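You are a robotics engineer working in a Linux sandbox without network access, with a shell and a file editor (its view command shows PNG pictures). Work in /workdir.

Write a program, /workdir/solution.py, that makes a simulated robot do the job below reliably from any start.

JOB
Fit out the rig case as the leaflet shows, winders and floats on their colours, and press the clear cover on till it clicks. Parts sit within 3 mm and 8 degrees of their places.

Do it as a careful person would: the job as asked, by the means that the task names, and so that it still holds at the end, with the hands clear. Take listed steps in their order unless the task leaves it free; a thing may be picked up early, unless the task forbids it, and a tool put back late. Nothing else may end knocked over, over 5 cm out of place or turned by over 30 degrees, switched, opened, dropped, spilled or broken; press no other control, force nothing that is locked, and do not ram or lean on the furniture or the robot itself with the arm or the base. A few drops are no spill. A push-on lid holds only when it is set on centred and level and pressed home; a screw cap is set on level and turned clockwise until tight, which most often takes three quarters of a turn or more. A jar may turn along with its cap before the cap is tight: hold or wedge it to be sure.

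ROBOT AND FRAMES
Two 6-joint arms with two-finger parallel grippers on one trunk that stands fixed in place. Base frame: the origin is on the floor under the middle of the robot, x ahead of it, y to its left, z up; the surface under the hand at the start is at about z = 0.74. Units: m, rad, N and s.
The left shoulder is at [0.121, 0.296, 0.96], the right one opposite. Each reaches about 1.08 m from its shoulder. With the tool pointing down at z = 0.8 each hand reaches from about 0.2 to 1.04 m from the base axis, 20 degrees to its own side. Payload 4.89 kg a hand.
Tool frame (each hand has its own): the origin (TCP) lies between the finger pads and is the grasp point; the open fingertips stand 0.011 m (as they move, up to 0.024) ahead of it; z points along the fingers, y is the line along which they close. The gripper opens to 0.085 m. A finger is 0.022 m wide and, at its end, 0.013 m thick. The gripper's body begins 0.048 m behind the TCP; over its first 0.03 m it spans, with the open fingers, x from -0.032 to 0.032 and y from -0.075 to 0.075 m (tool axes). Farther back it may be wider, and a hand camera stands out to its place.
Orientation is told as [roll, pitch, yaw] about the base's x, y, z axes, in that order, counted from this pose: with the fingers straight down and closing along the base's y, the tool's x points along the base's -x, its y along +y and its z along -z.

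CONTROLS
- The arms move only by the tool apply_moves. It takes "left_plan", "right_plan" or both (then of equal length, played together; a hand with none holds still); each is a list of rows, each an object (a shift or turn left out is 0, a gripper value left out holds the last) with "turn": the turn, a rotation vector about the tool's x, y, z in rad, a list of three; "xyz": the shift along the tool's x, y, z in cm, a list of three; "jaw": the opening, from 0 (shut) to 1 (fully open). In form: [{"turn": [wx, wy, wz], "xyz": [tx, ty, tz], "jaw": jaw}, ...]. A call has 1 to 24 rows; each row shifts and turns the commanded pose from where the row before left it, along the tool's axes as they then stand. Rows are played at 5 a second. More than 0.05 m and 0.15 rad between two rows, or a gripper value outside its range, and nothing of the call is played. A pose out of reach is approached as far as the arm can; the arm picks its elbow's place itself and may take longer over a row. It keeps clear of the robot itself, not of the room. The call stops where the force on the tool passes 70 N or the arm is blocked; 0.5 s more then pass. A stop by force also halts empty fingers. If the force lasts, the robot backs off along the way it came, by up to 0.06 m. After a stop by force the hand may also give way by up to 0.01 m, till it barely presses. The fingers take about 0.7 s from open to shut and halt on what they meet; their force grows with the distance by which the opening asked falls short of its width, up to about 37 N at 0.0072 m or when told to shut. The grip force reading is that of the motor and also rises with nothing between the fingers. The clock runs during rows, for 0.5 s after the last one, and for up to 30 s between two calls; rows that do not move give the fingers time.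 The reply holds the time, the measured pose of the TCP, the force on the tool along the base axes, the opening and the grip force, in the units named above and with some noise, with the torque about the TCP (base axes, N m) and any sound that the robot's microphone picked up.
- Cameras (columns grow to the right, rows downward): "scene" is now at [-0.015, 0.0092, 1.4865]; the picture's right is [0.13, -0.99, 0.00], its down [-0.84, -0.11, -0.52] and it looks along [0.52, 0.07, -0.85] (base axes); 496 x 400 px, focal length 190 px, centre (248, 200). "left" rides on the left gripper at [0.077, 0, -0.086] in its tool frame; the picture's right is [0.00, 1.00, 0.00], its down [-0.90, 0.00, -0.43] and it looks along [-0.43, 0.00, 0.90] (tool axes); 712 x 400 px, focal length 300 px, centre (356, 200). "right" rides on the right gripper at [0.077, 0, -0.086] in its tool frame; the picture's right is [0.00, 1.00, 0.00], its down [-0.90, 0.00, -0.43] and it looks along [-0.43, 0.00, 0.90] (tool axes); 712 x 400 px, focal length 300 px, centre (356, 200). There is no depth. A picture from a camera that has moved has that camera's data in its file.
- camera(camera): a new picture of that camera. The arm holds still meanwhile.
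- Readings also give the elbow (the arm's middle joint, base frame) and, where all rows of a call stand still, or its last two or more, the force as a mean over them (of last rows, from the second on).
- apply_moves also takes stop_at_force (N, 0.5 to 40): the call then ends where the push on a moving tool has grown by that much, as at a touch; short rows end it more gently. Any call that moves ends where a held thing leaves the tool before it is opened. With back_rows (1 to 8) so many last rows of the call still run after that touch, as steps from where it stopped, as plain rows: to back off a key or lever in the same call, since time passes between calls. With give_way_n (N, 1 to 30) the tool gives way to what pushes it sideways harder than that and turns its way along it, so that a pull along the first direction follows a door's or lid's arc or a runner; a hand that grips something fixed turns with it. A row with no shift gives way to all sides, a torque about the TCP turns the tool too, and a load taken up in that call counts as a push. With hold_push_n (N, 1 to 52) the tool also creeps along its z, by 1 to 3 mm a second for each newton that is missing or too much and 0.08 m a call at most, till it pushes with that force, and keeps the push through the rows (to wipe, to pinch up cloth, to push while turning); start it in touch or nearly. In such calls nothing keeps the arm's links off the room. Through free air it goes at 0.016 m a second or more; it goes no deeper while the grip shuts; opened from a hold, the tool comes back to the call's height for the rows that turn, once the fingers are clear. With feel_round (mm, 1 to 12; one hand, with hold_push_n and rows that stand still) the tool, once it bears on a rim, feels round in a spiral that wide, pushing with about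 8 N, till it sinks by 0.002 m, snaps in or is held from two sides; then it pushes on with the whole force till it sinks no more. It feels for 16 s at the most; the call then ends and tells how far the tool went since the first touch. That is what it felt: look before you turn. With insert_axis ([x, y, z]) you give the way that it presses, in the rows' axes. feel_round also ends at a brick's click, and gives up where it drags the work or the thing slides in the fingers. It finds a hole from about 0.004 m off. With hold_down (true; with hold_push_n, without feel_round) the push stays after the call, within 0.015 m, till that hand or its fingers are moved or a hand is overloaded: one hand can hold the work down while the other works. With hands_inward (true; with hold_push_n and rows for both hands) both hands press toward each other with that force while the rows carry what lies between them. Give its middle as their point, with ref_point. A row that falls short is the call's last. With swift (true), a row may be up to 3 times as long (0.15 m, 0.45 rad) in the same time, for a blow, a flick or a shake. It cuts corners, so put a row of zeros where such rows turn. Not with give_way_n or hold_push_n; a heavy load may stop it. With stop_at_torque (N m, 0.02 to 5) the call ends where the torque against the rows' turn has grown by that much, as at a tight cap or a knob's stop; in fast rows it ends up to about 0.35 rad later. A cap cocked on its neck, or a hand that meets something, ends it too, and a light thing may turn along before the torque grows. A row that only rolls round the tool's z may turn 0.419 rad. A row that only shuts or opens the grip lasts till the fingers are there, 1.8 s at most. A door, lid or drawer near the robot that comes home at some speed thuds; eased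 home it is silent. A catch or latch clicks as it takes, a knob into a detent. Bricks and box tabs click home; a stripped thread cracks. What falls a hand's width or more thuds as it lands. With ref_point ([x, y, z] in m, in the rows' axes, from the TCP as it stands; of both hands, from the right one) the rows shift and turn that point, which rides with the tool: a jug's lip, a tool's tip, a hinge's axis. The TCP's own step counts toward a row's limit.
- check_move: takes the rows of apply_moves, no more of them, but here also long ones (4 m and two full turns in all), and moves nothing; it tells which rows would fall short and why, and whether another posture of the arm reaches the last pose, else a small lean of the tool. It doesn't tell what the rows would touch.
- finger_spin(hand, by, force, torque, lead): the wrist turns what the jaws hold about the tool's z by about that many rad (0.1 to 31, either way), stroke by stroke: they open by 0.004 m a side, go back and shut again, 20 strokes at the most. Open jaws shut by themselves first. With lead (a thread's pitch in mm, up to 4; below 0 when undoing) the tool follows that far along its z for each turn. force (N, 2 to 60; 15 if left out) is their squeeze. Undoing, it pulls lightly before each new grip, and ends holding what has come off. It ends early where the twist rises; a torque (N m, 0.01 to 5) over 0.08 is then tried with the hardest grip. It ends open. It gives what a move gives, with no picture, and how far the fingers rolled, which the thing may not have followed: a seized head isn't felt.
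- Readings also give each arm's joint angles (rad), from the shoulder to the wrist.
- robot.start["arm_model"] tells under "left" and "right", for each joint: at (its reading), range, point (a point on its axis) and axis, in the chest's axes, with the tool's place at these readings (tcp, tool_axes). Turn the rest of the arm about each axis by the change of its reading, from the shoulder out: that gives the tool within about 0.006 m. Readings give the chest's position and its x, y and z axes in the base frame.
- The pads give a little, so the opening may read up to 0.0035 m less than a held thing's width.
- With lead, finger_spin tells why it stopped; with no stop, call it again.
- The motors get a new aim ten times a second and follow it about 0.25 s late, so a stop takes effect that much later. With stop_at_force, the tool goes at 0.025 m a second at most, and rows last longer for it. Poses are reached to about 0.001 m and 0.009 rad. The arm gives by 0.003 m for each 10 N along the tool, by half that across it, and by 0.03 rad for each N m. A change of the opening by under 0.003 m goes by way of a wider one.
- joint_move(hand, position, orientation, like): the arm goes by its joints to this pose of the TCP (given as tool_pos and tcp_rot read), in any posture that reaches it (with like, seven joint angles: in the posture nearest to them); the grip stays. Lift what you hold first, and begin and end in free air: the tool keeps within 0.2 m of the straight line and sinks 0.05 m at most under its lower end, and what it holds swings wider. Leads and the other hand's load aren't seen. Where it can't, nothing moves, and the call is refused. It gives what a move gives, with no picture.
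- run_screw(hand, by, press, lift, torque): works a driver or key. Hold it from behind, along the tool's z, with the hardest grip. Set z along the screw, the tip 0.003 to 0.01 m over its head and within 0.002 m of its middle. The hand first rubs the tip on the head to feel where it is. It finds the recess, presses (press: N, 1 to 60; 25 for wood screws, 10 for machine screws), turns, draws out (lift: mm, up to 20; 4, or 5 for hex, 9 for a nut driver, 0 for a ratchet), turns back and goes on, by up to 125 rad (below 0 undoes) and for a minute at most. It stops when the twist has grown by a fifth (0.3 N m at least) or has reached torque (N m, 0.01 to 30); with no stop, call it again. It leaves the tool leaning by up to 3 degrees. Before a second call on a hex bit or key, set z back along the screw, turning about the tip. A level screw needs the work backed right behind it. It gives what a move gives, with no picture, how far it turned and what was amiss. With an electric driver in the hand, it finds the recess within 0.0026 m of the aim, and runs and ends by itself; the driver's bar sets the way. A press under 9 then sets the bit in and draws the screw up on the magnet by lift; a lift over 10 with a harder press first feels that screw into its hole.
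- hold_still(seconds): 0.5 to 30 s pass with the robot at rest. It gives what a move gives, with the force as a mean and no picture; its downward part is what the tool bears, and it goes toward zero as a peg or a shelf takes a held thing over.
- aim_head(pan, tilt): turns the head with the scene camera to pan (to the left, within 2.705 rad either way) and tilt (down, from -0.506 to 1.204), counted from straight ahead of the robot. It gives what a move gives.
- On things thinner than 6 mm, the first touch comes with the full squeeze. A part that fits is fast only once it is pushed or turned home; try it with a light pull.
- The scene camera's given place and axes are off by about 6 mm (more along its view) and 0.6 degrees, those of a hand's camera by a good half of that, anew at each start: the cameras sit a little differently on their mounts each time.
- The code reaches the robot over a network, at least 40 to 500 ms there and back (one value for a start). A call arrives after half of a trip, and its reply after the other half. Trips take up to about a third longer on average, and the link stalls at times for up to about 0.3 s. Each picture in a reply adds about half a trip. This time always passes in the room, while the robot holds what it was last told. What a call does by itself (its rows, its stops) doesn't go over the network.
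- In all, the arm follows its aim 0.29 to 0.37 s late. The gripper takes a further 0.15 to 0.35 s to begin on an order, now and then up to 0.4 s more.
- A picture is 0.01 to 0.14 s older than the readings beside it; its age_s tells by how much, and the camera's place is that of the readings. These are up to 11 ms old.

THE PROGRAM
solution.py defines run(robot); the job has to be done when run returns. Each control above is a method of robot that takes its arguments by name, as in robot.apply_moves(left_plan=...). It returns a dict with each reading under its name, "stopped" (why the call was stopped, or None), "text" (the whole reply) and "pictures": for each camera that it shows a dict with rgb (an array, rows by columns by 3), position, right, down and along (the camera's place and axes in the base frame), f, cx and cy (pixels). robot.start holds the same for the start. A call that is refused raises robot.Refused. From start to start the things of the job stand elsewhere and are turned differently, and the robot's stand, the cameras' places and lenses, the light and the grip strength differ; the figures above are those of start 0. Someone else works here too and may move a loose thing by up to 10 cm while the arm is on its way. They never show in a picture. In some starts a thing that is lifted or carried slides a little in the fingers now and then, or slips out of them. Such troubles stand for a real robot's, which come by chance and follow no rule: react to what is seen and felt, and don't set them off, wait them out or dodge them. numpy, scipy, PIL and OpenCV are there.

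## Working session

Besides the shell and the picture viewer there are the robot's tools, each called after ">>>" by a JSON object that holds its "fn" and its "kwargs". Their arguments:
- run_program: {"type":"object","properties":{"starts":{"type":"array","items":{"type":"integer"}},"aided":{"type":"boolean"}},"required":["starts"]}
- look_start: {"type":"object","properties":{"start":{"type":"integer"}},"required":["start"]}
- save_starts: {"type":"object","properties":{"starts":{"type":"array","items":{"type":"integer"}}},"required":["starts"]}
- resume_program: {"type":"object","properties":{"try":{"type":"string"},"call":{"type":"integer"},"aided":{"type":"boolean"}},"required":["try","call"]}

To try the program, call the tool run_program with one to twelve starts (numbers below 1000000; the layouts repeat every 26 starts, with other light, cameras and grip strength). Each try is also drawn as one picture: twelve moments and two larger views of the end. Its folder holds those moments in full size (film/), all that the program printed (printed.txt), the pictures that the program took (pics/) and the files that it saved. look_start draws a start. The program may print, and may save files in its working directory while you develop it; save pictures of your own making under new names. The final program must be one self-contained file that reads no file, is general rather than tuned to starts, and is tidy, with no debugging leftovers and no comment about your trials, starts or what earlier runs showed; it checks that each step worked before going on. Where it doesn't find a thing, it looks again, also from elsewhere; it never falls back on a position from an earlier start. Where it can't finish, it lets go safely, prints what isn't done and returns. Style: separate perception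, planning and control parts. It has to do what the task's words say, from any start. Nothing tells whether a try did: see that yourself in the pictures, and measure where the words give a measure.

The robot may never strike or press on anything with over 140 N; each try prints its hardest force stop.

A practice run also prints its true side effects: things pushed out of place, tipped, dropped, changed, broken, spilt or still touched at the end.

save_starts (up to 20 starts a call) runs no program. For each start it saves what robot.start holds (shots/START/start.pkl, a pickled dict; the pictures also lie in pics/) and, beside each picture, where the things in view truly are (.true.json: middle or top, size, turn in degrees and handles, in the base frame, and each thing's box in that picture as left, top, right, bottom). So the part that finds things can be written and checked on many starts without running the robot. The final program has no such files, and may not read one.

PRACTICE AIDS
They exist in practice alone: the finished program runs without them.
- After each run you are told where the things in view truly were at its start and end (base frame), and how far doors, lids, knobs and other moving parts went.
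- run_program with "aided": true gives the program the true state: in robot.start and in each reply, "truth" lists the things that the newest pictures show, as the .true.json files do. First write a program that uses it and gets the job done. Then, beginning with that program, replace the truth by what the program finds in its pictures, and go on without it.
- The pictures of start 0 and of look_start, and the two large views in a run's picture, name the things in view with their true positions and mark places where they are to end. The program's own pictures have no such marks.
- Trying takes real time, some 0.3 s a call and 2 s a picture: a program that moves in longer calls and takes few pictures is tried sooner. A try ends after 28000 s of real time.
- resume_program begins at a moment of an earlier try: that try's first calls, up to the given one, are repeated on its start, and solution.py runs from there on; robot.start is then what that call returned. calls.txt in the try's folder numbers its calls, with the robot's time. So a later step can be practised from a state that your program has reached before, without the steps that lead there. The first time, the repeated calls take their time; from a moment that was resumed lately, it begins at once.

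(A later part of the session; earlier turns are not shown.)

>>> {"fn": "run_program", "kwargs": {"starts": [367,368,369,370,371,372], "aided": true}}

```text
start 367: the program ran to its end; ended at 2430 s after 1277 calls; force stops 0; side effects: none; picture: runs/038_start367/film.png
truly, at the start (base frame, m): rig case middle [0.394, -0.155, 0.752], turned -85.0 degrees; long divider middle [0.49, 0.195, 0.77], turned -90.0 degrees; short divider middle [0.365, 0.265, 0.77], turned -90.0 degrees; red rig winder middle [0.649, 0.297, 0.766], turned -7.0 degrees; orange rig winder middle [0.318, 0.23, 0.766], turned 169.0 degrees; yellow rig winder middle [0.681, 0.172, 0.766], turned 68.0 degrees; green rig winder middle [0.696, 0.037, 0.766], turned 99.0 degrees; blue rig winder middle [0.708, 0.299, 0.766], turned 131.0 degrees; spare hook tub middle [0.474, 0.035, 0.766], turned -58.0 degrees; small sinker middle [0.386, 0.183, 0.767], turned -34.0 degrees; medium sinker middle [0.354, 0.099, 0.769], turned -22.0 degrees; large sinker middle [0.46, 0.177, 0.771], turned -156.0 degrees; orange float middle [0.555, 0.105, 0.776], turned 146.0 degrees; white float middle [0.693, 0.227, 0.767], turned -112.0 degrees; clear cover middle [0.627, -0.133, 0.782], turned -87.0 degrees; case parts board middle [0.47, 0.195, 0.753], turned -90.0 degrees
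truly, at the end (base frame, m): rig case middle [0.394, -0.154, 0.752], turned -85.0 degrees; long divider middle [0.394, -0.153, 0.766], turned -85.0 degrees; short divider middle [0.36, -0.175, 0.766], turned -175.0 degrees; red rig winder middle [0.649, 0.297, 0.766], turned -7.0 degrees; orange rig winder middle [0.318, 0.23, 0.766], turned 169.0 degrees; yellow rig winder middle [0.681, 0.172, 0.766], turned 68.0 degrees; green rig winder middle [0.696, 0.037, 0.766], turned 99.0 degrees; blue rig winder middle [0.708, 0.299, 0.766], turned 131.0 degrees; spare hook tub middle [0.474, 0.035, 0.766], turned -58.0 degrees; small sinker middle [0.348, -0.064, 0.763], turned -64.0 degrees; medium sinker middle [0.352, -0.101, 0.765], turned -39.0 degrees; large sinker middle [0.363, -0.081, 0.766], turned 114.0 degrees; orange float middle [0.555, 0.105, 0.776], turned 146.0 degrees; white float middle [0.693, 0.227, 0.767], turned -112.0 degrees; clear cover middle [0.627, -0.133, 0.782], turned -87.0 degrees
medium sinker: dropped for practice
large sinker: dropped for practice
large sinker: the fingers can't get at it
large sinker: it can't be found
large sinker: the fingers can't get at it
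large sinker: it can't be found
large sinker: the fingers touched something on the way down
large sinker: the fingers can't get at it
large sinker: the fingers can't get at it
large sinker: the grip had the wrong width
large sinker: it isn't where it was
large sinker: the grip had the wrong width
large sinker: it can't be found
Not in place: red winder, orange winder, yellow winder, green winder, blue winder, tub, large sinker, orange float, white float, cover

start 368: the program ran to its end; ended at 8695 s after 3941 calls; force stops 0; side effects: blue rig hook tipped; blue rig lead tipped; case orange float on the floor; blue rig lead was pushed out of place; blue rig hook was pushed out of place; blue rig line was pushed out of place; picture: runs/038_start368/film.png
truly, at the start (base frame, m): rig case middle [0.434, -0.267, 0.752], turned -89.0 degrees; long divider middle [0.54, 0.095, 0.77], turned -90.0 degrees; short divider middle [0.415, 0.165, 0.77], turned -90.0 degrees; red rig winder middle [0.749, -0.073, 0.766], turned 166.0 degrees; orange rig winder middle [0.729, 0.017, 0.766], turned 45.0 degrees; yellow rig winder middle [0.449, 0.261, 0.775], turned 155.0 degrees; green rig winder middle [0.708, -0.079, 0.748], turned 77.0 degrees; blue rig winder middle [0.571, -0.071, 0.775], turned 49.0 degrees; spare hook tub middle [0.478, -0.067, 0.766], turned 78.0 degrees; small sinker middle [0.588, 0.283, 0.747], turned -178.0 degrees; medium sinker middle [0.623, 0.244, 0.769], turned 38.0 degrees; large sinker middle [0.419, 0.093, 0.771], turned -118.0 degrees; orange float middle [0.385, 0.197, 0.776], turned 80.0 degrees; white float middle [0.694, 0.119, 0.767], turned 30.0 degrees; clear cover middle [0.647, -0.246, 0.782],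 turned 88.0 degrees; case parts board middle [0.52, 0.095, 0.753], turned -90.0 degrees
truly, at the end (base frame, m): rig case middle [0.453, -0.142, 0.752], turned -66.0 degrees; long divider middle [0.453, -0.142, 0.766], turned -66.0 degrees; short divider middle [0.428, -0.173, 0.766], turned -156.0 degrees; red rig winder middle [0.749, -0.073, 0.766], turned 166.0 degrees; orange rig winder middle [0.729, 0.017, 0.766], turned 45.0 degrees; yellow rig winder middle [0.392, 0.084, 0.775], turned 61.0 degrees; green rig winder middle [0.708, -0.079, 0.748], turned 77.0 degrees; blue rig winder middle [0.527, 0.144, 0.775], turned 105.0 degrees; spare hook tub middle [0.456, 0.021, 0.766], turned 90.0 degrees; small sinker middle [0.398, -0.057, 0.752], turned 177.0 degrees; medium sinker middle [0.395, -0.107, 0.765], turned 0.0 degrees; large sinker middle [0.406, -0.081, 0.765], turned 149.0 degrees; orange float middle [0.29, 0.219, 0.013], turned 178.0 degrees; white float middle [0.694, 0.119, 0.767], turned 30.0 degrees; clear cover middle [0.647, -0.246, 0.782], turned 88.0 degrees
small sinker: dropped for practice
small sinker: the grip had the wrong width
small sinker: it isn't where it was
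small sinker: the case doesn't stay put
small sinker: it isn't where it was
small sinker: the spot for it isn't free
small sinker: the fingers touched something on the way down
small sinker: the fingers can't get at it
small sinker: the fingers can't get at it
medium sinker: the fingers touched something on the way down
medium sinker: the fingers touched something on the way down
medium sinker: the fingers touched something on the way down
large sinker: dropped for practice
large sinker: the grip had the wrong width
large sinker: the fingers can't get at it
large sinker: the fingers can't get at it
large sinker: the grip had the wrong width
large sinker: the fingers touched something on the way down
large sinker: the fingers can't get at it
large sinker: it can't be found
small sinker: the grip had the wrong width
small sinker: the grip had the wrong width
small sinker: the grip had the wrong width
small sinker: the fingers can't get at it
small sinker: the fingers can't get at it
small sinker: the fingers can't get at it
small sinker: the fingers touched something on the way down
small sinker: the grip had the wrong width
small sinker: the fingers touched something on the way down
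small sinker: the fingers touched something on the way down
large sinker: the grip had the wrong width
large sinker: the grip had the wrong width
large sinker: the fingers can't get at it
large sinker: the fingers can't get at it
large sinker: the fingers can't get at it
large sinker: the fingers can't get at it
large sinker: the fingers can't get at it
large sinker: it isn't where it was
large sinker: the grip had the wrong width
large sinker: it can't be found
small sinker: the grip had the wrong width
small sinker: the grip had the wrong width
small sinker: the grip had the wrong width
small sinker: the fingers touched something on the way down
small sinker: it can't be found
large sinker: the grip had the wrong width
large sinker: the fingers touched something on the way down
large sinker: the fingers can't get at it
large sinker: the fingers can't get at it
large sinker: the fingers can't get at it
large sinker: it can't be found
Not in place: red winder, orange winder, yellow winder, green winder, blue winder, tub, small sinker, large sinker, orange float, white float, cover

start 369: the program ran to its end; ended at 3691 s after 1979 calls; force stops 0; side effects: none; picture: runs/038_start369/film.png
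truly, at the start (base frame, m): rig case middle [0.293, -0.236, 0.752], turned -87.0 degrees; long divider middle [0.39, 0.145, 0.77], turned -90.0 degrees; short divider middle [0.265, 0.215, 0.77], turned -90.0 degrees; red rig winder middle [0.279, 0.274, 0.775], turned -102.0 degrees; orange rig winder middle [0.434, 0.217, 0.775], turned 107.0 degrees; yellow rig winder middle [0.36, 0.337, 0.766], turned -76.0 degrees; green rig winder middle [0.463, -0.012, 0.775], turned 122.0 degrees; blue rig winder middle [0.204, 0.288, 0.766], turned 28.0 degrees; spare hook tub middle [0.22, 0.169, 0.763], turned 93.0 degrees; medium sinker middle [0.268, -0.014, 0.769], turned -61.0 degrees; large sinker middle [0.473, 0.12, 0.771], turned 64.0 degrees; orange float middle [0.544, -0.027, 0.767], turned 133.0 degrees; white float middle [0.335, 0.129, 0.776], turned -109.0 degrees; clear cover middle [0.489, -0.222, 0.782], turned -87.0 degrees; case leaflet middle [0.719, 0.025, 0.873], turned -92.0 degrees; case parts board middle [0.37, 0.145, 0.753], turned -90.0 degrees
truly, at the end (base frame, m): rig case middle [0.293, -0.235, 0.752], turned -87.0 degrees; long divider middle [0.294, -0.235, 0.766], turned -87.0 degrees; short divider middle [0.259, -0.255, 0.766], turned 3.0 degrees; red rig winder middle [0.279, 0.274, 0.775], turned -102.0 degrees; orange rig winder middle [0.434, 0.217, 0.775], turned 107.0 degrees; yellow rig winder middle [0.36, 0.337, 0.766], turned -76.0 degrees; green rig winder middle [0.463, -0.012, 0.775], turned 122.0 degrees; blue rig winder middle [0.27, 0.03, 0.775], turned 45.0 degrees; spare hook tub middle [0.22, 0.169, 0.763], turned 93.0 degrees; small sinker middle [0.25, -0.144, 0.763], turned 121.0 degrees; medium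 sinker middle [0.273, -0.165, 0.754], turned -166.0 degrees; large sinker middle [0.28, -0.223, 0.765], turned 7.0 degrees; orange float middle [0.544, -0.027, 0.767], turned 133.0 degrees; white float middle [0.335, 0.129, 0.776], turned -109.0 degrees; clear cover middle [0.489, -0.222, 0.782], turned -87.0 degrees
medium sinker: dropped for practice
medium sinker: it can't be found
large sinker: dropped for practice
large sinker: the grip had the wrong width
large sinker: the fingers can't get at it
large sinker: the fingers can't get at it
large sinker: the fingers can't get at it
large sinker: the grip had the wrong width
large sinker: the fingers can't get at it
large sinker: the fingers can't get at it
large sinker: it can't be found
medium sinker: it isn't where it was
medium sinker: it can't be found
large sinker: the fingers can't get at it
large sinker: it can't be found
medium sinker: the fingers can't get at it
medium sinker: it can't be found
large sinker: the fingers can't get at it
large sinker: it can't be found
Not in place: red winder, orange winder, yellow winder, green winder, blue winder, tub, medium sinker, large sinker, orange float, white float, cover

start 370: the program ran to its end; ended at 2735 s after 1419 calls; force stops 0; side effects: none; picture: runs/038_start370/film.png
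truly, at the start (base frame, m): rig case middle [0.304, -0.284, 0.752], turned -105.0 degrees; long divider middle [0.39, 0.095, 0.77], turned -90.0 degrees; short divider middle [0.265, 0.165, 0.77], turned -90.0 degrees; red rig winder middle [0.267, 0.011, 0.775], turned -118.0 degrees; orange rig winder middle [0.358, -0.046, 0.775], turned 162.0 degrees; yellow rig winder middle [0.587, 0.256, 0.766], turned 103.0 degrees; green rig winder middle [0.564, -0.093, 0.766], turned -87.0 degrees; blue rig winder middle [0.587, 0.02, 0.766], turned -138.0 degrees; spare hook tub middle [0.281, -0.066, 0.766], turned 23.0 degrees; small sinker middle [0.455, 0.204, 0.767], turned 34.0 degrees; medium sinker middle [0.353, 0.289, 0.76], turned -165.0 degrees; large sinker middle [0.503, -0.029, 0.771], turned -51.0 degrees; orange float middle [0.254, 0.245, 0.776], turned -17.0 degrees; white float middle [0.199, 0.183, 0.767], turned -171.0 degrees; clear cover middle [0.532, -0.283, 0.782], turned -77.0 degrees; red beaded hook middle [0.459, -0.562, 0.756], turned -76.0 degrees
truly, at the end (base frame, m): rig case middle [0.303, -0.282, 0.752], turned -105.0 degrees; long divider middle [0.304, -0.282, 0.766], turned -105.0 degrees; short divider middle [0.264, -0.29, 0.766], turned -15.0 degrees; red rig winder middle [0.267, 0.011, 0.775], turned -118.0 degrees; orange rig winder middle [0.358, -0.046, 0.775], turned 162.0 degrees; yellow rig winder middle [0.587, 0.256, 0.766], turned 103.0 degrees; green rig winder middle [0.564, -0.093, 0.766], turned -87.0 degrees; blue rig winder middle [0.587, 0.02, 0.766], turned -138.0 degrees; spare hook tub middle [0.281, -0.066, 0.766], turned 23.0 degrees; small sinker middle [0.29, -0.182, 0.763], turned -8.0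 degrees; medium sinker middle [0.281, -0.218, 0.765], turned 87.0 degrees; large sinker middle [0.298, -0.253, 0.767], turned -79.0 degrees; orange float middle [0.254, 0.245, 0.776], turned -18.0 degrees; white float middle [0.199, 0.183, 0.767], turned -171.0 degrees; clear cover middle [0.532, -0.283, 0.782], turned -77.0 degrees
medium sinker: dropped for practice
medium sinker: it isn't where it was
large sinker: dropped for practice
large sinker: the grip had the wrong width
large sinker: the grip had the wrong width
large sinker: the fingers can't get at it
large sinker: the fingers can't get at it
large sinker: it can't be found
large sinker: the grip had the wrong width
large sinker: it can't be found
large sinker: the grip had the wrong width
large sinker: the fingers can't get at it
large sinker: the fingers can't get at it
large sinker: it can't be found
Not in place: red winder, orange winder, yellow winder, green winder, blue winder, tub, large sinker, orange float, white float, cover

start 371: the program ran to its end; ended at 974 s after 524 calls; force stops 0; side effects: none; picture: runs/038_start371/film.png
truly, at the start (base frame, m): rig case middle [0.345, -0.235, 0.752], turned -85.0 degrees; long divider middle [0.44, 0.095, 0.77], turned -90.0 degrees; short divider middle [0.315, 0.165, 0.77], turned -90.0 degrees; red rig winder middle [0.498, -0.051, 0.775], turned -85.0 degrees; orange rig winder middle [0.481, 0.149, 0.775], turned -176.0 degrees; yellow rig winder middle [0.654, 0.222, 0.766], turned -64.0 degrees; green rig winder middle [0.533, 0.236, 0.775], turned -63.0 degrees; blue rig winder middle [0.375, 0.129, 0.775], turned -5.0 degrees; spare hook tub middle [0.27, 0.01, 0.763], turned -132.0 degrees; small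 sinker middle [0.61, 0.032, 0.758], turned 107.0 degrees; medium sinker middle [0.37, -0.071, 0.769], turned -82.0 degrees; large sinker middle [0.615, -0.028, 0.762], turned -11.0 degrees; orange float middle [0.251, 0.113, 0.767], turned 140.0 degrees; white float middle [0.473, 0.248, 0.776], turned -28.0 degrees; clear cover middle [0.58, -0.267, 0.782], turned -107.0 degrees; case leaflet middle [0.808, -0.141, 0.873], turned -91.0 degrees
truly, at the end (base frame, m): rig case middle [0.345, -0.235, 0.752], turned -85.0 degrees; long divider middle [0.345, -0.235, 0.766], turned -85.0 degrees; short divider middle [0.312, -0.256, 0.766], turned -175.0 degrees; red rig winder middle [0.372, -0.135, 0.771], turned -85.0 degrees; orange rig winder middle [0.376, -0.169, 0.771], turned 95.0 degrees; yellow rig winder middle [0.378, -0.202, 0.771], turned -85.0 degrees; green rig winder middle [0.382, -0.236, 0.771], turned -85.0 degrees; blue rig winder middle [0.385, -0.271, 0.771], turned -85.0 degrees; spare hook tub middle [0.388, -0.319, 0.762], turned 27.0 degrees; small sinker middle [0.61, 0.032, 0.758], turned 107.0 degrees; medium sinker middle [0.37, -0.071, 0.769], turned -82.0 degrees; large sinker middle [0.615, -0.028, 0.762], turned -11.0 degrees; orange float middle [0.251, 0.113, 0.767], turned 140.0 degrees; white float middle [0.473, 0.248, 0.776], turned -28.0 degrees; clear cover middle [0.58, -0.267, 0.782], turned -107.0 degrees
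orange winder: dropped for practice
green winder: dropped for practice
tub: dropped for practice
Not in place: small sinker, medium sinker, large sinker, orange float, white float, cover

start 372: the program ran to its end; ended at 898 s after 520 calls; force stops 0; side effects: none; picture: runs/038_start372/film.png
truly, at the start (base frame, m): rig case middle [0.453, -0.217, 0.752], turned 90.0 degrees; long divider middle [0.54, 0.195, 0.77], turned -90.0 degrees; short divider middle [0.415, 0.265, 0.77], turned -90.0 degrees; red rig winder middle [0.373, 0.387, 0.766], turned 118.0 degrees; orange rig winder middle [0.498, 0.174, 0.775], turned 84.0 degrees; yellow rig winder middle [0.728, -0.003, 0.766], turned -31.0 degrees; green rig winder middle [0.449, 0.318, 0.775], turned -26.0 degrees; blue rig winder middle [0.763, 0.295, 0.766], turned 34.0 degrees; spare hook tub middle [0.362, 0.129, 0.762], turned -56.0 degrees; small sinker middle [0.521, 0.399, 0.758], turned -124.0 degrees; large sinker middle [0.352, 0.082, 0.751], turned -102.0 degrees; orange float middle [0.492, -0.017, 0.767], turned 113.0 degrees; white float middle [0.601, 0.352, 0.776], turned -177.0 degrees; clear cover middle [0.643, -0.193, 0.782], turned -96.0 degrees; case leaflet middle [0.877, 0.016, 0.873], turned -88.0 degrees; case parts board middle [0.52, 0.195, 0.753], turned -90.0 degrees
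truly, at the end (base frame, m): rig case middle [0.454, -0.217, 0.752], turned 90.0 degrees; long divider middle [0.453, -0.217, 0.766], turned -90.0 degrees; short divider middle [0.489, -0.199, 0.766], turned -180.0 degrees; red rig winder middle [0.417, -0.314, 0.771], turned 90.0 degrees; orange rig winder middle [0.418, -0.28, 0.771], turned 90.0 degrees; yellow rig winder middle [0.417, -0.246, 0.771], turned -90.0 degrees; green rig winder middle [0.417, -0.212, 0.771], turned -90.0 degrees; blue rig winder middle [0.418, -0.178, 0.771], turned -90.0 degrees; spare hook tub middle [0.418, -0.13, 0.762], turned -101.0 degrees; small sinker middle [0.521, 0.399, 0.758], turned -124.0 degrees; medium sinker middle [0.389, 0.253, 0.769], turned 15.0 degrees; large sinker middle [0.352, 0.082, 0.751], turned -102.0 degrees; orange float middle [0.492, -0.017, 0.767], turned 113.0 degrees; white float middle [0.6, 0.352, 0.776], turned -177.0 degrees; clear cover middle [0.643, -0.193, 0.782], turned -96.0 degrees
yellow winder: dropped for practice
blue winder: dropped for practice
tub: dropped for practice
Not in place: small sinker, medium sinker, large sinker, orange float, white float, cover
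```

```bash
cd /workdir; ls -la --time-style=full-iso runs/038_start*/printed.txt | awk '{print $7,$9}'; for s in 367 369 370; do echo == $s; grep -E "DROP|sighted|tumbled|sinker: |examine (large|medium)|width" runs/038_start$s/log.txt | sed -n '/DROP/,$p' | cut -c1-135 | head -34; done
```

```text
04:37:07.237112318 runs/038_start367/printed.txt
06:26:41.890133812 runs/038_start368/printed.txt
04:53:25.869756823 runs/038_start369/printed.txt
04:40:52.137102218 runs/038_start370/printed.txt
03:57:45.813218367 runs/038_start371/printed.txt
03:57:20.821219489 runs/038_start372/printed.txt
== 367
  [199] DROP path medium sinker
medium sinker: dropped for practice
  [208] tumbled medium sinker 0.35 at [350.1 -98.9 767.1] tilt 114.8 yaw 62.6 | err [-0.9  0.1 -0.9] true tilt 110 yaw 0.0
  [208] examine medium sinker none
  [217] sighted medium sinker 0.26 at [ 273.7 -106.3  749. ] tilt 90.0 yaw 102.1 | err [-77.3  -7.3 -19. ] true tilt 110 yaw 0.0
  [217] sighted medium sinker 0.26 at [273.4  -0.4 749. ] tilt 90.0 yaw 108.3 | err [-77.6  98.6 -19. ] true tilt 110 yaw 0.0
  [217] sighted medium sinker 0.25 at [236.5 -27.6 749. ] tilt 90.0 yaw -170.1 | err [-114.5   71.4  -19. ] true tilt 110 yaw 0.0
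  [237] sighted medium sinker 0.43 at [ 449.9 -484.9  751.9] tilt 74.6 yaw 114.9 | err [  98.9 -385.9  -16.1] true tilt 110 yaw 0.0
  [243] tumbled medium sinker none
  [243] examine medium sinker 0.39 at [ 452.9 -482.9  751.9] tilt 74.6 yaw 113.5 | err [ 101.9 -383.9  -16.1] true tilt 110 yaw 0.0
  [243] sighted medium sinker 0.22 at [ 248.7 -262.8  749. ] tilt 90.0 yaw -142.6 | err [-102.3 -163.8  -19. ] true tilt 110 yaw 0.0
  [243] sighted medium sinker 0.21 at [222.7  58.  749. ] tilt 90.0 yaw -125.5 | err [-128.3  157.   -19. ] true tilt 110 yaw 0.0
  [263] sighted medium sinker 0.37 at [659.8 290.5 749. ] tilt 90.0 yaw 52.0 | err [308.8 389.5 -19. ] true tilt 110 yaw 0.0
  [269] tumbled medium sinker none
  [269] examine medium sinker 0.18 at [679.  293.8 749. ] tilt 90.0 yaw 79.8 | err [328.  392.8 -19. ] true tilt 110 yaw 0.0
  [269] sighted medium sinker 0.26 at [261.   87.6 749. ] tilt 90.0 yaw -167.6 | err [-90.  186.6 -19. ] true tilt 110 yaw 0.0
  [269] sighted medium sinker 0.26 at [176.3 -22.5 749. ] tilt 90.0 yaw -168.5 | err [-174.7   76.5  -19. ] true tilt 110 yaw 0.0
  [293] sighted medium sinker 0.43 at [350.7 -99.1 767.2] tilt 116.7 yaw 76.7 | err [-0.3 -0.1 -0.8] true tilt 110 yaw 0.0
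  [299] tumbled medium sinker 0.39 at [350.  -99.4 766.5] tilt 102.7 yaw 120.2 | err [-1.  -0.4 -1.5] true tilt 110 yaw 0.0
  [299] examine medium sinker 0.47 at [350.  -99.4 766.5] tilt 102.7 yaw 120.2 | err [-1.  -0.4 -1.5] true tilt 110 yaw 0.0
   width 0.0178 0.018000000000000002 19.8
  [322] tumbled medium sinker none
  [322] examine medium sinker 0.89 at [347.7  40.8 758. ] tilt 90.0 yaw -61.7 | err [-0.3 -0.2 -0. ] true tilt 90 yaw 29.0
   width 0.0178 0.018000000000000002 20.6
  [345] tumbled medium sinker none
  [345] examine medium sinker 0.82 at [351.   39.2 769.4] tilt 0.3 yaw -88.0 | err [0.  0.2 0.4] true tilt 0 yaw 2.0
   width 0.018 0.018000000000000002 19.8
  [374] tumbled large sinker none
  [374] examine large sinker 0.84 at [459.9 177.2 771. ] tilt 0.0 yaw -37.9 | err [-0.1  0.2 -0. ] true tilt 0 yaw -156.0
   width 0.0218 0.022 19.4
  [386] DROP path large sinker
large sinker: dropped for practice
  [395] tumbled large sinker 0.52 at [401.1 -65.  785.3] tilt 158.9 yaw 168.0 | err [38.1 16.  19.3] true tilt 51 yaw 114.0
  [395] examine large sinker none
== 369
  [187] DROP path medium sinker
medium sinker: dropped for practice
  [196] tumbled medium sinker 0.45 at [ 249.  -181.6  776. ] tilt 142.7 yaw 109.8 | err [-29.   -3.6  22. ] true tilt 90 yaw -177.0
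  [196] examine medium sinker none
  [205] sighted medium sinker 0.51 at [ 174.3 -120.4  749. ] tilt 90.0 yaw -134.0 | err [-103.7   57.6   -5. ] true tilt 90 yaw -177.0
  [211] examine medium sinker none
  [211] sighted medium sinker 0.50 at [173.9 -95.5 749. ] tilt 90.0 yaw 106.4 | err [-104.1   82.5   -5. ] true tilt 90 yaw -177.0
  [217] examine medium sinker none
  [217] sighted medium sinker 0.41 at [ 174.5 -147.   749. ] tilt 90.0 yaw -69.5 | err [-103.5   31.    -5. ] true tilt 90 yaw -177.0
  [226] examine medium sinker none
  [246] sighted medium sinker 0.46 at [ 350.4 -533.6  752.6] tilt 66.4 yaw 79.5 | err [  72.4 -355.6   -1.4] true tilt 90 yaw -177.0
  [252] tumbled medium sinker none
  [252] examine medium sinker 0.39 at [ 354.1 -533.3  749. ] tilt 90.0 yaw -117.5 | err [  76.1 -355.3   -5. ] true tilt 90 yaw -177.0
  [252] sighted medium sinker 0.34 at [ 350.6 -533.9  749. ] tilt 90.0 yaw 91.7 | err [  72.6 -355.9   -5. ] true tilt 90 yaw -177.0
  [252] sighted medium sinker 0.18 at [548.6 -36.2 760. ] tilt 0.0 yaw 14.6 | err [270.6 141.8   6. ] true tilt 90 yaw -177.0
  [272] sighted medium sinker 0.28 at [363.4 324.3 749. ] tilt 90.0 yaw -155.5 | err [ 85.4 502.3  -5. ] true tilt 90 yaw -177.0
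  [272] sighted medium sinker 0.27 at [220.5 277.9 749. ] tilt 90.0 yaw -105.8 | err [-57.5 455.9  -5. ] true tilt 90 yaw -177.0
  [272] sighted medium sinker 0.26 at [217.6 142.9 749. ] tilt 90.0 yaw -40.9 | err [-60.4 320.9  -5. ] true tilt 90 yaw -177.0
  [296] sighted medium sinker 0.44 at [ 257.4 -227.8  768.5] tilt 35.6 yaw -108.1 | err [-20.6 -49.8  14.5] true tilt 90 yaw -177.0
  [307] tumbled medium sinker 0.46 at [ 251.1 -224.2  770.7] tilt 147.8 yaw 105.8 | err [-26.9 -46.2  16.7] true tilt 90 yaw -177.0
  [307] examine medium sinker none
  [307] sighted medium sinker 0.39 at [ 278.7 -178.2  754. ] tilt 84.7 yaw -137.1 | err [ 0.7 -0.2 -0. ] true tilt 90 yaw -177.0
  [314] tumbled medium sinker 0.52 at [ 298.5 -175.7  796.5] tilt 37.7 yaw 142.5 | err [20.5  2.3 42.5] true tilt 90 yaw -177.0
  [314] examine medium sinker none
  [314] sighted medium sinker 0.39 at [ 250.4 -194.   762.5] tilt 61.2 yaw -95.0 | err [-27.6 -16.    8.5] true tilt 90 yaw -177.0
  [321] tumbled medium sinker 0.47 at [ 247.8 -214.2  782.4] tilt 57.8 yaw 72.0 | err [-30.2 -36.2  28.4] true tilt 90 yaw -177.0
  [321] examine medium sinker none
medium sinker: it can't be found
  [327] tumbled large sinker none
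  [327] examine large sinker 0.70 at [472.7 120.3 771. ] tilt 0.0 yaw 12.3 | err [-0.3  0.3 -0. ] true tilt 0 yaw 64.0
   width 0.0216 0.022 30.0
  [339] DROP path large sinker
large sinker: dropped for practice
  [348] tumbled large sinker 0.39 at [ 251.  -175.4  762.6] tilt 115.8 yaw 72.9 | err [-29.   47.6  -2.4] true tilt 58 yaw 7.0
== 370
  [197] DROP path medium sinker
medium sinker: dropped for practice
  [206] tumbled medium sinker 0.45 at [ 271.9 -163.5  768.5] tilt 101.2 yaw -18.3 | err [-0.1 -0.5 -0.5] true tilt 93 yaw 26.0
  [206] examine medium sinker none
  [215] sighted medium sinker 0.45 at [ 173.1 -107.9  749. ] tilt 90.0 yaw -12.3 | err [-98.9  55.1 -20. ] true tilt 93 yaw 26.0
  [221] examine medium sinker none
  [221] sighted medium sinker 0.45 at [ 173. -108.  749.] tilt 90.0 yaw -32.7 | err [-99.  55. -20.] true tilt 93 yaw 26.0
  [227] examine medium sinker none
  [227] sighted medium sinker 0.38 at [173.3 -60.5 749. ] tilt 90.0 yaw -107.7 | err [-98.7 102.5 -20. ] true tilt 93 yaw 26.0
  [233] examine medium sinker none
  [253] sighted medium sinker 0.48 at [ 348.9 -595.5  747.6] tilt 112.9 yaw 78.0 | err [  76.9 -432.5  -21.4] true tilt 93 yaw 26.0
  [259] tumbled medium sinker none
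  [259] examine medium sinker 0.41 at [ 352.9 -581.2  749. ] tilt 90.0 yaw -98.2 | err [  80.9 -418.2  -20. ] true tilt 93 yaw 26.0
  [259] sighted medium sinker 0.46 at [173.6 -27.2 749. ] tilt 90.0 yaw 114.9 | err [-98.4 135.8 -20. ] true tilt 93 yaw 26.0
  [266] examine medium sinker none
  [266] sighted medium sinker 0.43 at [ 352.9 -581.4  755.7] tilt 71.5 yaw 111.5 | err [  80.9 -418.4  -13.3] true tilt 93 yaw 26.0
  [272] tumbled medium sinker none
  [272] examine medium sinker 0.42 at [ 351.7 -581.3  755.7] tilt 71.5 yaw 116.3 | err [  79.7 -418.3  -13.3] true tilt 93 yaw 26.0
medium sinker: it isn't where it was
  [284] tumbled medium sinker none
  [284] examine medium sinker 0.42 at [ 351.6 -581.3  755.7] tilt 71.5 yaw 117.6 | err [  79.6 -418.3  -13.3] true tilt 93 yaw 26.0
  [293] sighted medium sinker 0.41 at [ 350.4 -581.7  749. ] tilt 90.0 yaw 78.4 | err [  78.4 -418.7  -20. ] true tilt 93 yaw 26.0
  [299] tumbled medium sinker none
  [299] examine medium sinker 0.40 at [ 353.6 -579.5  749. ] tilt 90.0 yaw 77.7 | err [  81.6 -416.5  -20. ] true tilt 93 yaw 26.0
  [317] sighted medium sinker 0.28 at [ 383.6 -204.3  760. ] tilt 0.0 yaw -0.6 | err [111.6 -41.3  -9. ] true tilt 93 yaw 26.0
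  [317] sighted medium sinker 0.27 at [176.4 107.6 749. ] tilt 90.0 yaw 70.4 | err [-95.6 270.6 -20. ] true tilt 93 yaw 26.0
  [317] sighted medium sinker 0.25 at [ 290.4 -146.6  754. ] tilt 90.0 yaw 95.3 | err [ 18.4  16.4 -15. ] true tilt 93 yaw 26.0
  [335] sighted medium sinker 0.50 at [ 350.7 -592.8  751.7] tilt 113.7 yaw 56.9 | err [  78.7 -429.8  -17.3] true tilt 93 yaw 26.0
  [341] tumbled medium sinker none
  [341] examine medium sinker 0.40 at [ 353.5 -583.   749. ] tilt 90.0 yaw -92.6 | err [  81.5 -420.   -20. ] true tilt 93 yaw 26.0
  [341] sighted medium sinker 0.46 at [174.9 -41.1 749. ] tilt 90.0 yaw -120.0 | err [-97.1 121.9 -20. ] true tilt 93 yaw 26.0
  [348] tumbled medium sinker none
  [348] examine medium sinker 0.01 at [179.  -44.3 749. ] tilt 90.0 yaw -113.5 | err [-93.  118.7 -20. ] true tilt 93 yaw 26.0
  [348] sighted medium sinker 0.44 at [ 352.7 -580.9  755.5] tilt 75.6 yaw 72.2 | err [  80.7 -417.9  -13.5] true tilt 93 yaw 26.0
```

```bash
cd /workdir && for s in 371 372; do echo == $s; grep -E "DROP|sighted|tumbled" runs/038_start$s/log.txt | cut -c1-135 | head -20; done; echo == 368; grep -nE "DROP|sinker: |STOP|board moved|drag" runs/038_start368/log.txt | cut -c1-110 | head -30
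```

```text
== 371
  [139] tumbled red winder none
  [166] tumbled orange winder none
  [178] DROP path orange winder
  [187] tumbled orange winder 0.66 at [ 377.8 -150.5  788.6] tilt 74.5 yaw -96.1 | err [-0.2 -0.5  0.6] true tilt 15 yaw 96.0
  [220] sighted orange winder 0.75 at [ 378.1 -150.4  788. ] tilt 74.9 yaw -93.7 | err [ 0.1 -0.4  0. ] true tilt 15 yaw 96.0
  [226] tumbled orange winder 0.70 at [ 377.8 -150.3  788.4] tilt 75.0 yaw -76.5 | err [-0.2 -0.3  0.4] true tilt 15 yaw 96.0
  [248] tumbled orange winder none
  [277] tumbled yellow winder none
  [302] tumbled green winder none
  [315] DROP path green winder
  [324] tumbled green winder 0.48 at [ 393.6 -183.3  787.3] tilt 77.1 yaw -104.6 | err [ 1.6 -0.3 -0.7] true tilt 6 yaw -85.0
  [357] sighted green winder 0.76 at [ 392.4 -183.   788.2] tilt 95.9 yaw -74.5 | err [0.4 0.  0.2] true tilt 6 yaw -85.0
  [363] tumbled green winder 0.72 at [ 392.3 -183.   788.4] tilt 95.4 yaw -43.0 | err [ 0.3 -0.   0.4] true tilt 6 yaw -85.0
  [389] tumbled blue winder none
  [417] tumbled tub none
  [431] DROP path tub
  [440] tumbled tub 0.75 at [ 315.2 -142.3  781. ] tilt 76.6 yaw -120.7 | err [-0.8  0.7  1. ] true tilt 74 yaw -85.0
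  [467] tumbled tub none
== 372
  [139] tumbled red winder none
  [171] tumbled orange winder none
  [200] tumbled yellow winder none
  [212] DROP path yellow winder
  [221] tumbled yellow winder 0.37 at [ 489.1 -218.   806.2] tilt 76.7 yaw 84.3 | err [-18.9  -5.   21.2] true tilt 126 yaw -74.0
  [252] sighted yellow winder 0.84 at [ 507.3 -213.6  784.8] tilt 75.6 yaw -89.2 | err [-0.7 -0.6 -0.2] true tilt 126 yaw -74.0
  [258] tumbled yellow winder 0.84 at [ 507.1 -213.8  785.4] tilt 75.6 yaw -89.6 | err [-0.9 -0.8  0.4] true tilt 126 yaw -74.0
  [288] tumbled green winder none
  [316] tumbled blue winder none
  [330] DROP path blue winder
  [339] tumbled blue winder 0.90 at [ 413.4 -136.6  766. ] tilt 2.2 yaw -1.4 | err [-0.6  0.4  1. ] true tilt 90 yaw 61.0
  [345] tumbled blue winder 0.87 at [ 413.7 -136.7  765.6] tilt 2.4 yaw 2.6 | err [-0.3  0.3  0.6] true tilt 90 yaw 61.0
  [368] tumbled blue winder none
  [396] tumbled tub none
  [409] DROP path tub
  [418] tumbled tub 0.76 at [ 417.  -128.4  770.5] tilt 43.8 yaw -68.1 | err [-0.  -0.4  0.5] true tilt 40 yaw -107.0
  [440] tumbled tub none
  [466] tumbled tub none
== 368
68:  [200] DROP path small sinker
70:small sinker: dropped for practice
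127:small sinker: the grip had the wrong width
140:small sinker: it isn't where it was
155:small sinker: the case doesn't stay put
156:   board moved [ 0.56 12.74 -0.  ]
173:small sinker: it isn't where it was
203:small sinker: the spot for it isn't free
213:small sinker: the fingers touched something on the way down
233:small sinker: the fingers can't get at it
237:small sinker: the fingers can't get at it
248:medium sinker: the fingers touched something on the way down
257:medium sinker: the fingers touched something on the way down
266:medium sinker: the fingers touched something on the way down
289:  [905] DROP path large sinker
291:large sinker: dropped for practice
319:large sinker: the grip had the wrong width
347:large sinker: the fingers can't get at it
351:large sinker: the fingers can't get at it
376:large sinker: the grip had the wrong width
409:large sinker: the fingers touched something on the way down
431:large sinker: the fingers can't get at it
459:large sinker: it can't be found
484:small sinker: the grip had the wrong width
524:small sinker: the grip had the wrong width
545:small sinker: the grip had the wrong width
561:small sinker: the fingers can't get at it
565:small sinker: the fingers can't get at it
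594:small sinker: the fingers can't get at it
632:small sinker: the fingers touched something on the way down
```

```bash
cd /workdir && sed -n '68,235p' runs/038_start368/log.txt | grep -vE "sighted .* 0\.[0-3]|tumbled.*none| plan " | cut -c1-150 | head -110
```

```text
  [200] DROP path small sinker
  [202] lost small sinker 0.00 at [ 377.2 -167.5  863.1] tilt 142.4 yaw -178.5 | err [-43.8  -2.5 101.1] true tilt 38 yaw -159.0
small sinker: dropped for practice
  [209] case case 0.86 at [ 434.4 -267.3  740. ] tilt 0.0 yaw -88.4 | err [  0.4  -0.3 -12. ] true tilt 0 yaw -89.0
   eye small sinker [False, False]
  [209] examine small sinker none
  [244] examine small sinker 0.38 at [ 504.2 -582.4  747. ] tilt 90.0 yaw 80.9 | err [  83.2 -417.4  -15. ] true tilt 38 yaw -159.0
  [272] case case 0.90 at [ 434.1 -267.6  740. ] tilt 0.0 yaw -88.4 | err [  0.1  -0.6 -12. ] true tilt 0 yaw -89.0
  [272] tumbled small sinker 0.52 at [ 474.5 -170.   800.2] tilt 85.1 yaw -66.9 | err [53.5 -5.  38.2] true tilt 38 yaw -159.0
  [272] examine small sinker 0.50 at [ 491.1 -169.2  754.6] tilt 169.7 yaw -134.7 | err [70.1 -4.2 -7.4] true tilt 38 yaw -159.0
  [278] case case 0.31 at [ 433.1 -267.6  740. ] tilt 0.0 yaw -88.5 | err [ -0.9  -0.6 -12. ] true tilt 0 yaw -89.0
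  [278] examine blue winder 0.95 at [ 529.9 -109.7  766.3] tilt 89.8 yaw 134.2 | err [-0.1  0.3  0.3] true tilt 0 yaw 45.0
  [284] confirm blue winder 0.75 at [ 530.  -109.7  766.6] tilt 89.4 yaw 132.7 | err [0.  0.3 0.6] true tilt 0 yaw 45.0
   width 0.0163 0.016 25.8
  [287] gripped blue winder 0.00 at [ 530.4 -109.2  766.3] tilt 89.8 yaw 45.4 | err [ 0.4 -0.2  0.3] true tilt 0 yaw 45.0
   set down [ 1.95 -0.62  0.24]
  [300] case case 0.91 at [ 434.5 -267.5  740. ] tilt 0.0 yaw -88.5 | err [  0.5  -0.5 -12. ] true tilt 0 yaw -89.0
  [300] tumbled small sinker 0.50 at [ 473.8 -169.8  800.8] tilt 82.8 yaw -59.5 | err [52.8 -4.8 38.8] true tilt 38 yaw -159.0
  [300] examine small sinker none
  [327] sighted small sinker 0.41 at [ 502.1 -586.   747. ] tilt 90.0 yaw 77.4 | err [  81.1 -421.   -15. ] true tilt 38 yaw -159.0
  [333] examine small sinker 0.40 at [ 504.6 -580.8  747. ] tilt 90.0 yaw -123.0 | err [  83.6 -415.8  -15. ] true tilt 38 yaw -159.0
  [367] case case 0.97 at [ 433.9 -267.3  740. ] tilt 0.0 yaw -88.5 | err [ -0.1  -0.3 -12. ] true tilt 0 yaw -89.0
   eye small sinker [False, False, False, False]
  [379] case case 0.89 at [ 434.  -267.3  740. ] tilt 0.0 yaw -88.5 | err [ -0.   -0.3 -12. ] true tilt 0 yaw -89.0
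   eye small sinker [False, False, False, False]
  [379] sighted small sinker 0.45 at [ 397.8 -257.9  765.3] tilt 134.4 yaw 12.1 | err [-23.2 -92.9   3.3] true tilt 38 yaw -159.0
  [385] case case 0.85 at [ 434.1 -267.3  740. ] tilt 0.0 yaw -88.4 | err [  0.1  -0.3 -12. ] true tilt 0 yaw -89.0
  [385] tumbled small sinker 0.49 at [ 391.9 -251.6  763.8] tilt 40.8 yaw -168.9 | err [-29.1 -86.6   1.8] true tilt 38 yaw -159.0
  [385] examine small sinker none
  [385] sighted small sinker 0.44 at [ 395.6 -174.   762.9] tilt 133.2 yaw 7.8 | err [-25.4  -9.    0.9] true tilt 38 yaw -159.0
  [391] case case 0.85 at [ 434.3 -267.5  740. ] tilt 0.0 yaw -88.5 | err [  0.3  -0.5 -12. ] true tilt 0 yaw -89.0
  [391] tumbled small sinker 0.44 at [ 390.5 -175.1  772. ] tilt 144.7 yaw 125.4 | err [-30.5 -10.1  10. ] true tilt 38 yaw -159.0
   eye small sinker [False, False]
  [391] examine small sinker none
  [391] sighted small sinker 0.42 at [ 409.6 -157.6  767.9] tilt 74.1 yaw 22.6 | err [-11.4   7.4   5.9] true tilt 38 yaw -159.0
  [397] case case 0.94 at [ 434.3 -267.7  740. ] tilt 0.0 yaw -88.5 | err [  0.3  -0.7 -12. ] true tilt 0 yaw -89.0
  [397] tumbled small sinker 0.41 at [ 411.8 -158.   768.9] tilt 54.9 yaw 1.7 | err [-9.2  7.   6.9] true tilt 38 yaw -159.0
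   eye small sinker [False, False]
  [397] examine small sinker 0.44 at [ 409.8 -157.1  767.9] tilt 74.1 yaw 27.8 | err [-11.2   7.9   5.9] true tilt 38 yaw -159.0
  [403] confirm small sinker 0.31 at [ 409.6 -157.7  767.9] tilt 74.1 yaw 23.3 | err [-11.4   7.3   5.9] true tilt 38 yaw -159.0
   width 0.0001 0.014 21.3
small sinker: the grip had the wrong width
  [415] case case 0.93 at [ 434.2 -267.8  740. ] tilt 0.0 yaw -88.5 | err [  0.2  -0.8 -12. ] true tilt 0 yaw -89.0
  [415] tumbled small sinker 0.42 at [ 421.4 -168.5  773.6] tilt 121.6 yaw -113.0 | err [ 0.4 -3.5 11.6] true tilt 38 yaw -159.0
   eye small sinker [False, False]
  [415] examine small sinker none
  [442] sighted small sinker 0.41 at [ 502.2 -586.3  747. ] tilt 90.0 yaw -73.2 | err [  81.2 -421.3  -15. ] true tilt 38 yaw -159.0
  [448] examine small sinker 0.44 at [ 502.  -583.7  757.9] tilt 61.4 yaw 81.8 | err [  81.  -418.7   -4.1] true tilt 38 yaw -159.0
  [454] confirm small sinker 0.10 at [ 501.8 -584.   757.9] tilt 61.4 yaw 82.1 | err [  80.8 -419.    -4.1] true tilt 38 yaw -159.0
small sinker: it isn't where it was
  [460] examine small sinker 0.45 at [ 503.  -583.   754.6] tilt 79.9 yaw 83.2 | err [  82.  -418.    -7.4] true tilt 38 yaw -159.0
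  [466] confirm small sinker 0.27 at [ 502.4 -583.7  754.6] tilt 79.9 yaw 80.2 | err [  81.4 -418.7   -7.4] true tilt 38 yaw -159.0
   width 0.0139 0.014 25.3
  [469] gripped small sinker 0.00 at [ 501.7 -582.9  754.6] tilt 79.9 yaw 87.4 | err [  80.7 -417.9   -7.4] true tilt 38 yaw -159.0
  [473] held small sinker 0.00 at [ 393.9 -176.6  850.3] tilt 0.0 yaw -88.5 | err [-27.1 -11.6  88.3] true tilt 38 yaw -159.0
  [474] case case 0.94 at [ 427.8 -250.8  740. ] tilt 0.0 yaw -89.5 | err [ -0.2   0.2 -12. ] true tilt 0 yaw -90.0
  [476] held small sinker 0.00 at [ 389.3 -158.9  850. ] tilt 0.0 yaw -89.5 | err [-31.7   6.1  88. ] true tilt 38 yaw -159.0
  [477] case case 0.94 at [ 423.2 -235.1  740. ] tilt 0.0 yaw -90.4 | err [  0.2   0.9 -12. ] true tilt 0 yaw -90.0
  [479] held small sinker 0.00 at [ 386.3 -142.7  849.9] tilt 0.1 yaw -90.5 | err [-34.7  22.3  87.9] true tilt 38 yaw -159.0
  [480] case case 0.95 at [ 419.6 -221.1  740. ] tilt 0.0 yaw -91.2 | err [ -0.4   0.9 -12. ] true tilt 0 yaw -91.0
  [483] SOUND thud
   thread True [0. 0. 0.] [ 1.14  0.13 -2.  ] [-0.6  0.   0.5]
small sinker: the case doesn't stay put
   board moved [ 0.56 12.74 -0.  ]
  [495] examine small sinker 0.32 at [535.5 -60.3 756. ] tilt 90.0 yaw 138.9 | err [123.5  32.7  -2. ] true tilt 65 yaw -177.0
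  [504] sighted small sinker 0.46 at [465.9 -84.1 747. ] tilt 90.0 yaw 8.1 | err [ 53.9   8.9 -11. ] true tilt 65 yaw -177.0
  [510] case case 0.91 at [ 432.8 -195.8  740. ] tilt 0.0 yaw -86.2 | err [ -0.2   0.2 -12. ] true tilt 0 yaw -86.0
  [510] tumbled small sinker 0.43 at [457.2 -94.2 796.6] tilt 99.8 yaw 162.7 | err [45.2 -1.2 38.6] true tilt 65 yaw -177.0
  [510] examine small sinker none
  [510] sighted small sinker 0.45 at [467.1 -84.9 747. ] tilt 90.0 yaw -31.7 | err [ 55.1   8.1 -11. ] true tilt 65 yaw -177.0
  [516] case case 0.93 at [ 432.6 -195.8  740. ] tilt 0.0 yaw -86.3 | err [ -0.4   0.2 -12. ] true tilt 0 yaw -86.0
  [516] tumbled small sinker 0.47 at [454.  -94.4 797.1] tilt 99.6 yaw 117.9 | err [42.  -1.4 39.1] true tilt 65 yaw -177.0
  [516] examine small sinker none
  [516] sighted small sinker 0.42 at [455.4 -83.  747. ] tilt 90.0 yaw -15.8 | err [ 43.4  10.  -11. ] true tilt 65 yaw -177.0
  [522] case case 0.91 at [ 432.5 -195.5  740. ] tilt 0.0 yaw -86.3 | err [ -0.5   0.5 -12. ] true tilt 0 yaw -86.0
  [522] tumbled small sinker 0.48 at [449.7 -93.5 798.1] tilt 106.6 yaw -150.3 | err [37.7 -0.5 40.1] true tilt 65 yaw -177.0
  [522] examine small sinker 0.60 at [450.3 -93.5 799. ] tilt 98.7 yaw -154.7 | err [38.3 -0.5 41. ] true tilt 65 yaw -177.0
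  [528] confirm small sinker -0.02 at [455.9 -92.9 799. ] tilt 98.7 yaw -153.6 | err [43.9  0.1 41. ] true tilt 65 yaw -177.0
small sinker: it isn't where it was
  [535] case case 0.93 at [ 432.6 -195.8  740. ] tilt 0.0 yaw -86.2 | err [ -0.4   0.2 -12. ] true tilt 0 yaw -86.0
  [535] tumbled small sinker 0.51 at [444.8 -96.6 802.5] tilt 109.7 yaw -160.7 | err [32.8 -3.6 44.5] true tilt 65 yaw -177.0
  [535] examine small sinker none
  [550] case case 0.94 at [ 433.1 -195.5  740. ] tilt 0.0 yaw -86.1 | err [  0.1   0.5 -12. ] true tilt 0 yaw -86.0
  [550] examine small sinker 0.06 at [323.2 -58.7 747. ] tilt 90.0 yaw 95.2 | err [-88.8  34.3 -11. ] true tilt 65 yaw -177.0
  [556] case case 0.92 at [ 432.8 -195.5  740. ] tilt 0.0 yaw -86.2 | err [ -0.2   0.5 -12. ] true tilt 0 yaw -86.0
  [556] examine small sinker 0.35 at [347.3 -95.1 761.2] tilt 74.0 yaw 89.1 | err [-64.7  -2.1   3.2] true tilt 65 yaw -177.0
  [562] case case 0.93 at [ 432.6 -195.5  740. ] tilt 0.0 yaw -86.3 | err [ -0.4   0.5 -12. ] true tilt 0 yaw -86.0
  [562] tumbled small sinker 0.42 at [ 371.7 -116.3  809.5] tilt 72.5 yaw 172.4 | err [-40.3 -23.3  51.5] true tilt 65 yaw -177.0
  [562] examine small sinker 0.28 at [347.7 -96.5 761.2] tilt 74.0 yaw 84.3 | err [-64.3  -3.5   3.2] true tilt 65 yaw -177.0
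  [568] case case 0.88 at [ 432.7 -195.6  740. ] tilt 0.0 yaw -86.3 | err [ -0.3   0.4 -12. ] true tilt 0 yaw -86.0
  [568] tumbled small sinker 0.48 at [445.5 -90.1 797.1] tilt 62.2 yaw 12.0 | err [33.5  2.9 39.1] true tilt 65 yaw -177.0
  [568] examine small sinker 0.29 at [444.8 -67.2 747. ] tilt 90.0 yaw 176.5 | err [ 32.8  25.8 -11. ] true tilt 65 yaw -177.0
  [592] case case 0.25 at [ 432.8 -196.   740. ] tilt 0.0 yaw -86.3 | err [ -0.2  -0.  -12. ] true tilt 0 yaw -86.0
  [592] examine small sinker 0.44 at [536.  -60.2 756. ] tilt 90.0 yaw 145.3 | err [124.   32.8  -2. ] true tilt 65 yaw -177.0
  [598] confirm small sinker 0.25 at [535.7 -60.4 756. ] tilt 90.0 yaw 144.5 | err [123.7  32.6  -2. ] true tilt 65 yaw -177.0
   width 0.0135 0.014 24.9
  [602] gripped small sinker 0.00 at [536.  -60.2 756. ] tilt 90.0 yaw 143.4 | err [124.   32.8  -2. ] true tilt 65 yaw -177.0
   set down [ 1.31  0.09 41.69]
   thread False [0. 0. 0.] [-0.51 -0.08 23.59] [-0.1  0.8  0.6]
   thread False [1.2 0.  0. ] [-0.21  0.12 23.69] [ 0.8  0.4 -0.4]
small sinker: the spot for it isn't free
  [633] examine cover 0.83 at [ 647.2 -246.2  782. ] tilt 0.0 yaw -91.6 | err [ 0.2 -0.2 -0. ] true tilt 0 yaw 88.0
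  [640] examine small sinker 0.29 at [539.8 -28.9 756. ] tilt 90.0 yaw 20.2 | err [137.8  18.1  -2. ] true tilt 65 yaw -158.0
  [649] sighted small sinker 0.54 at [449.5 -20.1 756. ] tilt 90.0 yaw -131.9 | err [47.5 26.9 -2. ] true tilt 65 yaw -158.0
  [655] examine small sinker 0.47 at [444.6 -21.2 756. ] tilt 90.0 yaw -163.4 | err [42.6 25.8 -2. ] true tilt 65 yaw -158.0
  [661] confirm small sinker 0.35 at [445.7 -19.3 756. ] tilt 90.0 yaw -163.0 | err [43.7 27.7 -2. ] true tilt 65 yaw -158.0
   touched [-0.1   0.5   7.73]
small sinker: the fingers touched something on the way down
  [679] examine cover 0.85 at [ 647.5 -246.2  782. ] tilt 0.0 yaw -91.6 | err [ 0.5 -0.2 -0. ] true tilt 0 yaw 88.0
  [686] case case 0.90 at [ 454.9 -137.2  740. ] tilt 0.0 yaw -67.0 | err [ -0.1  -0.2 -12. ] true tilt 0 yaw -67.0
```

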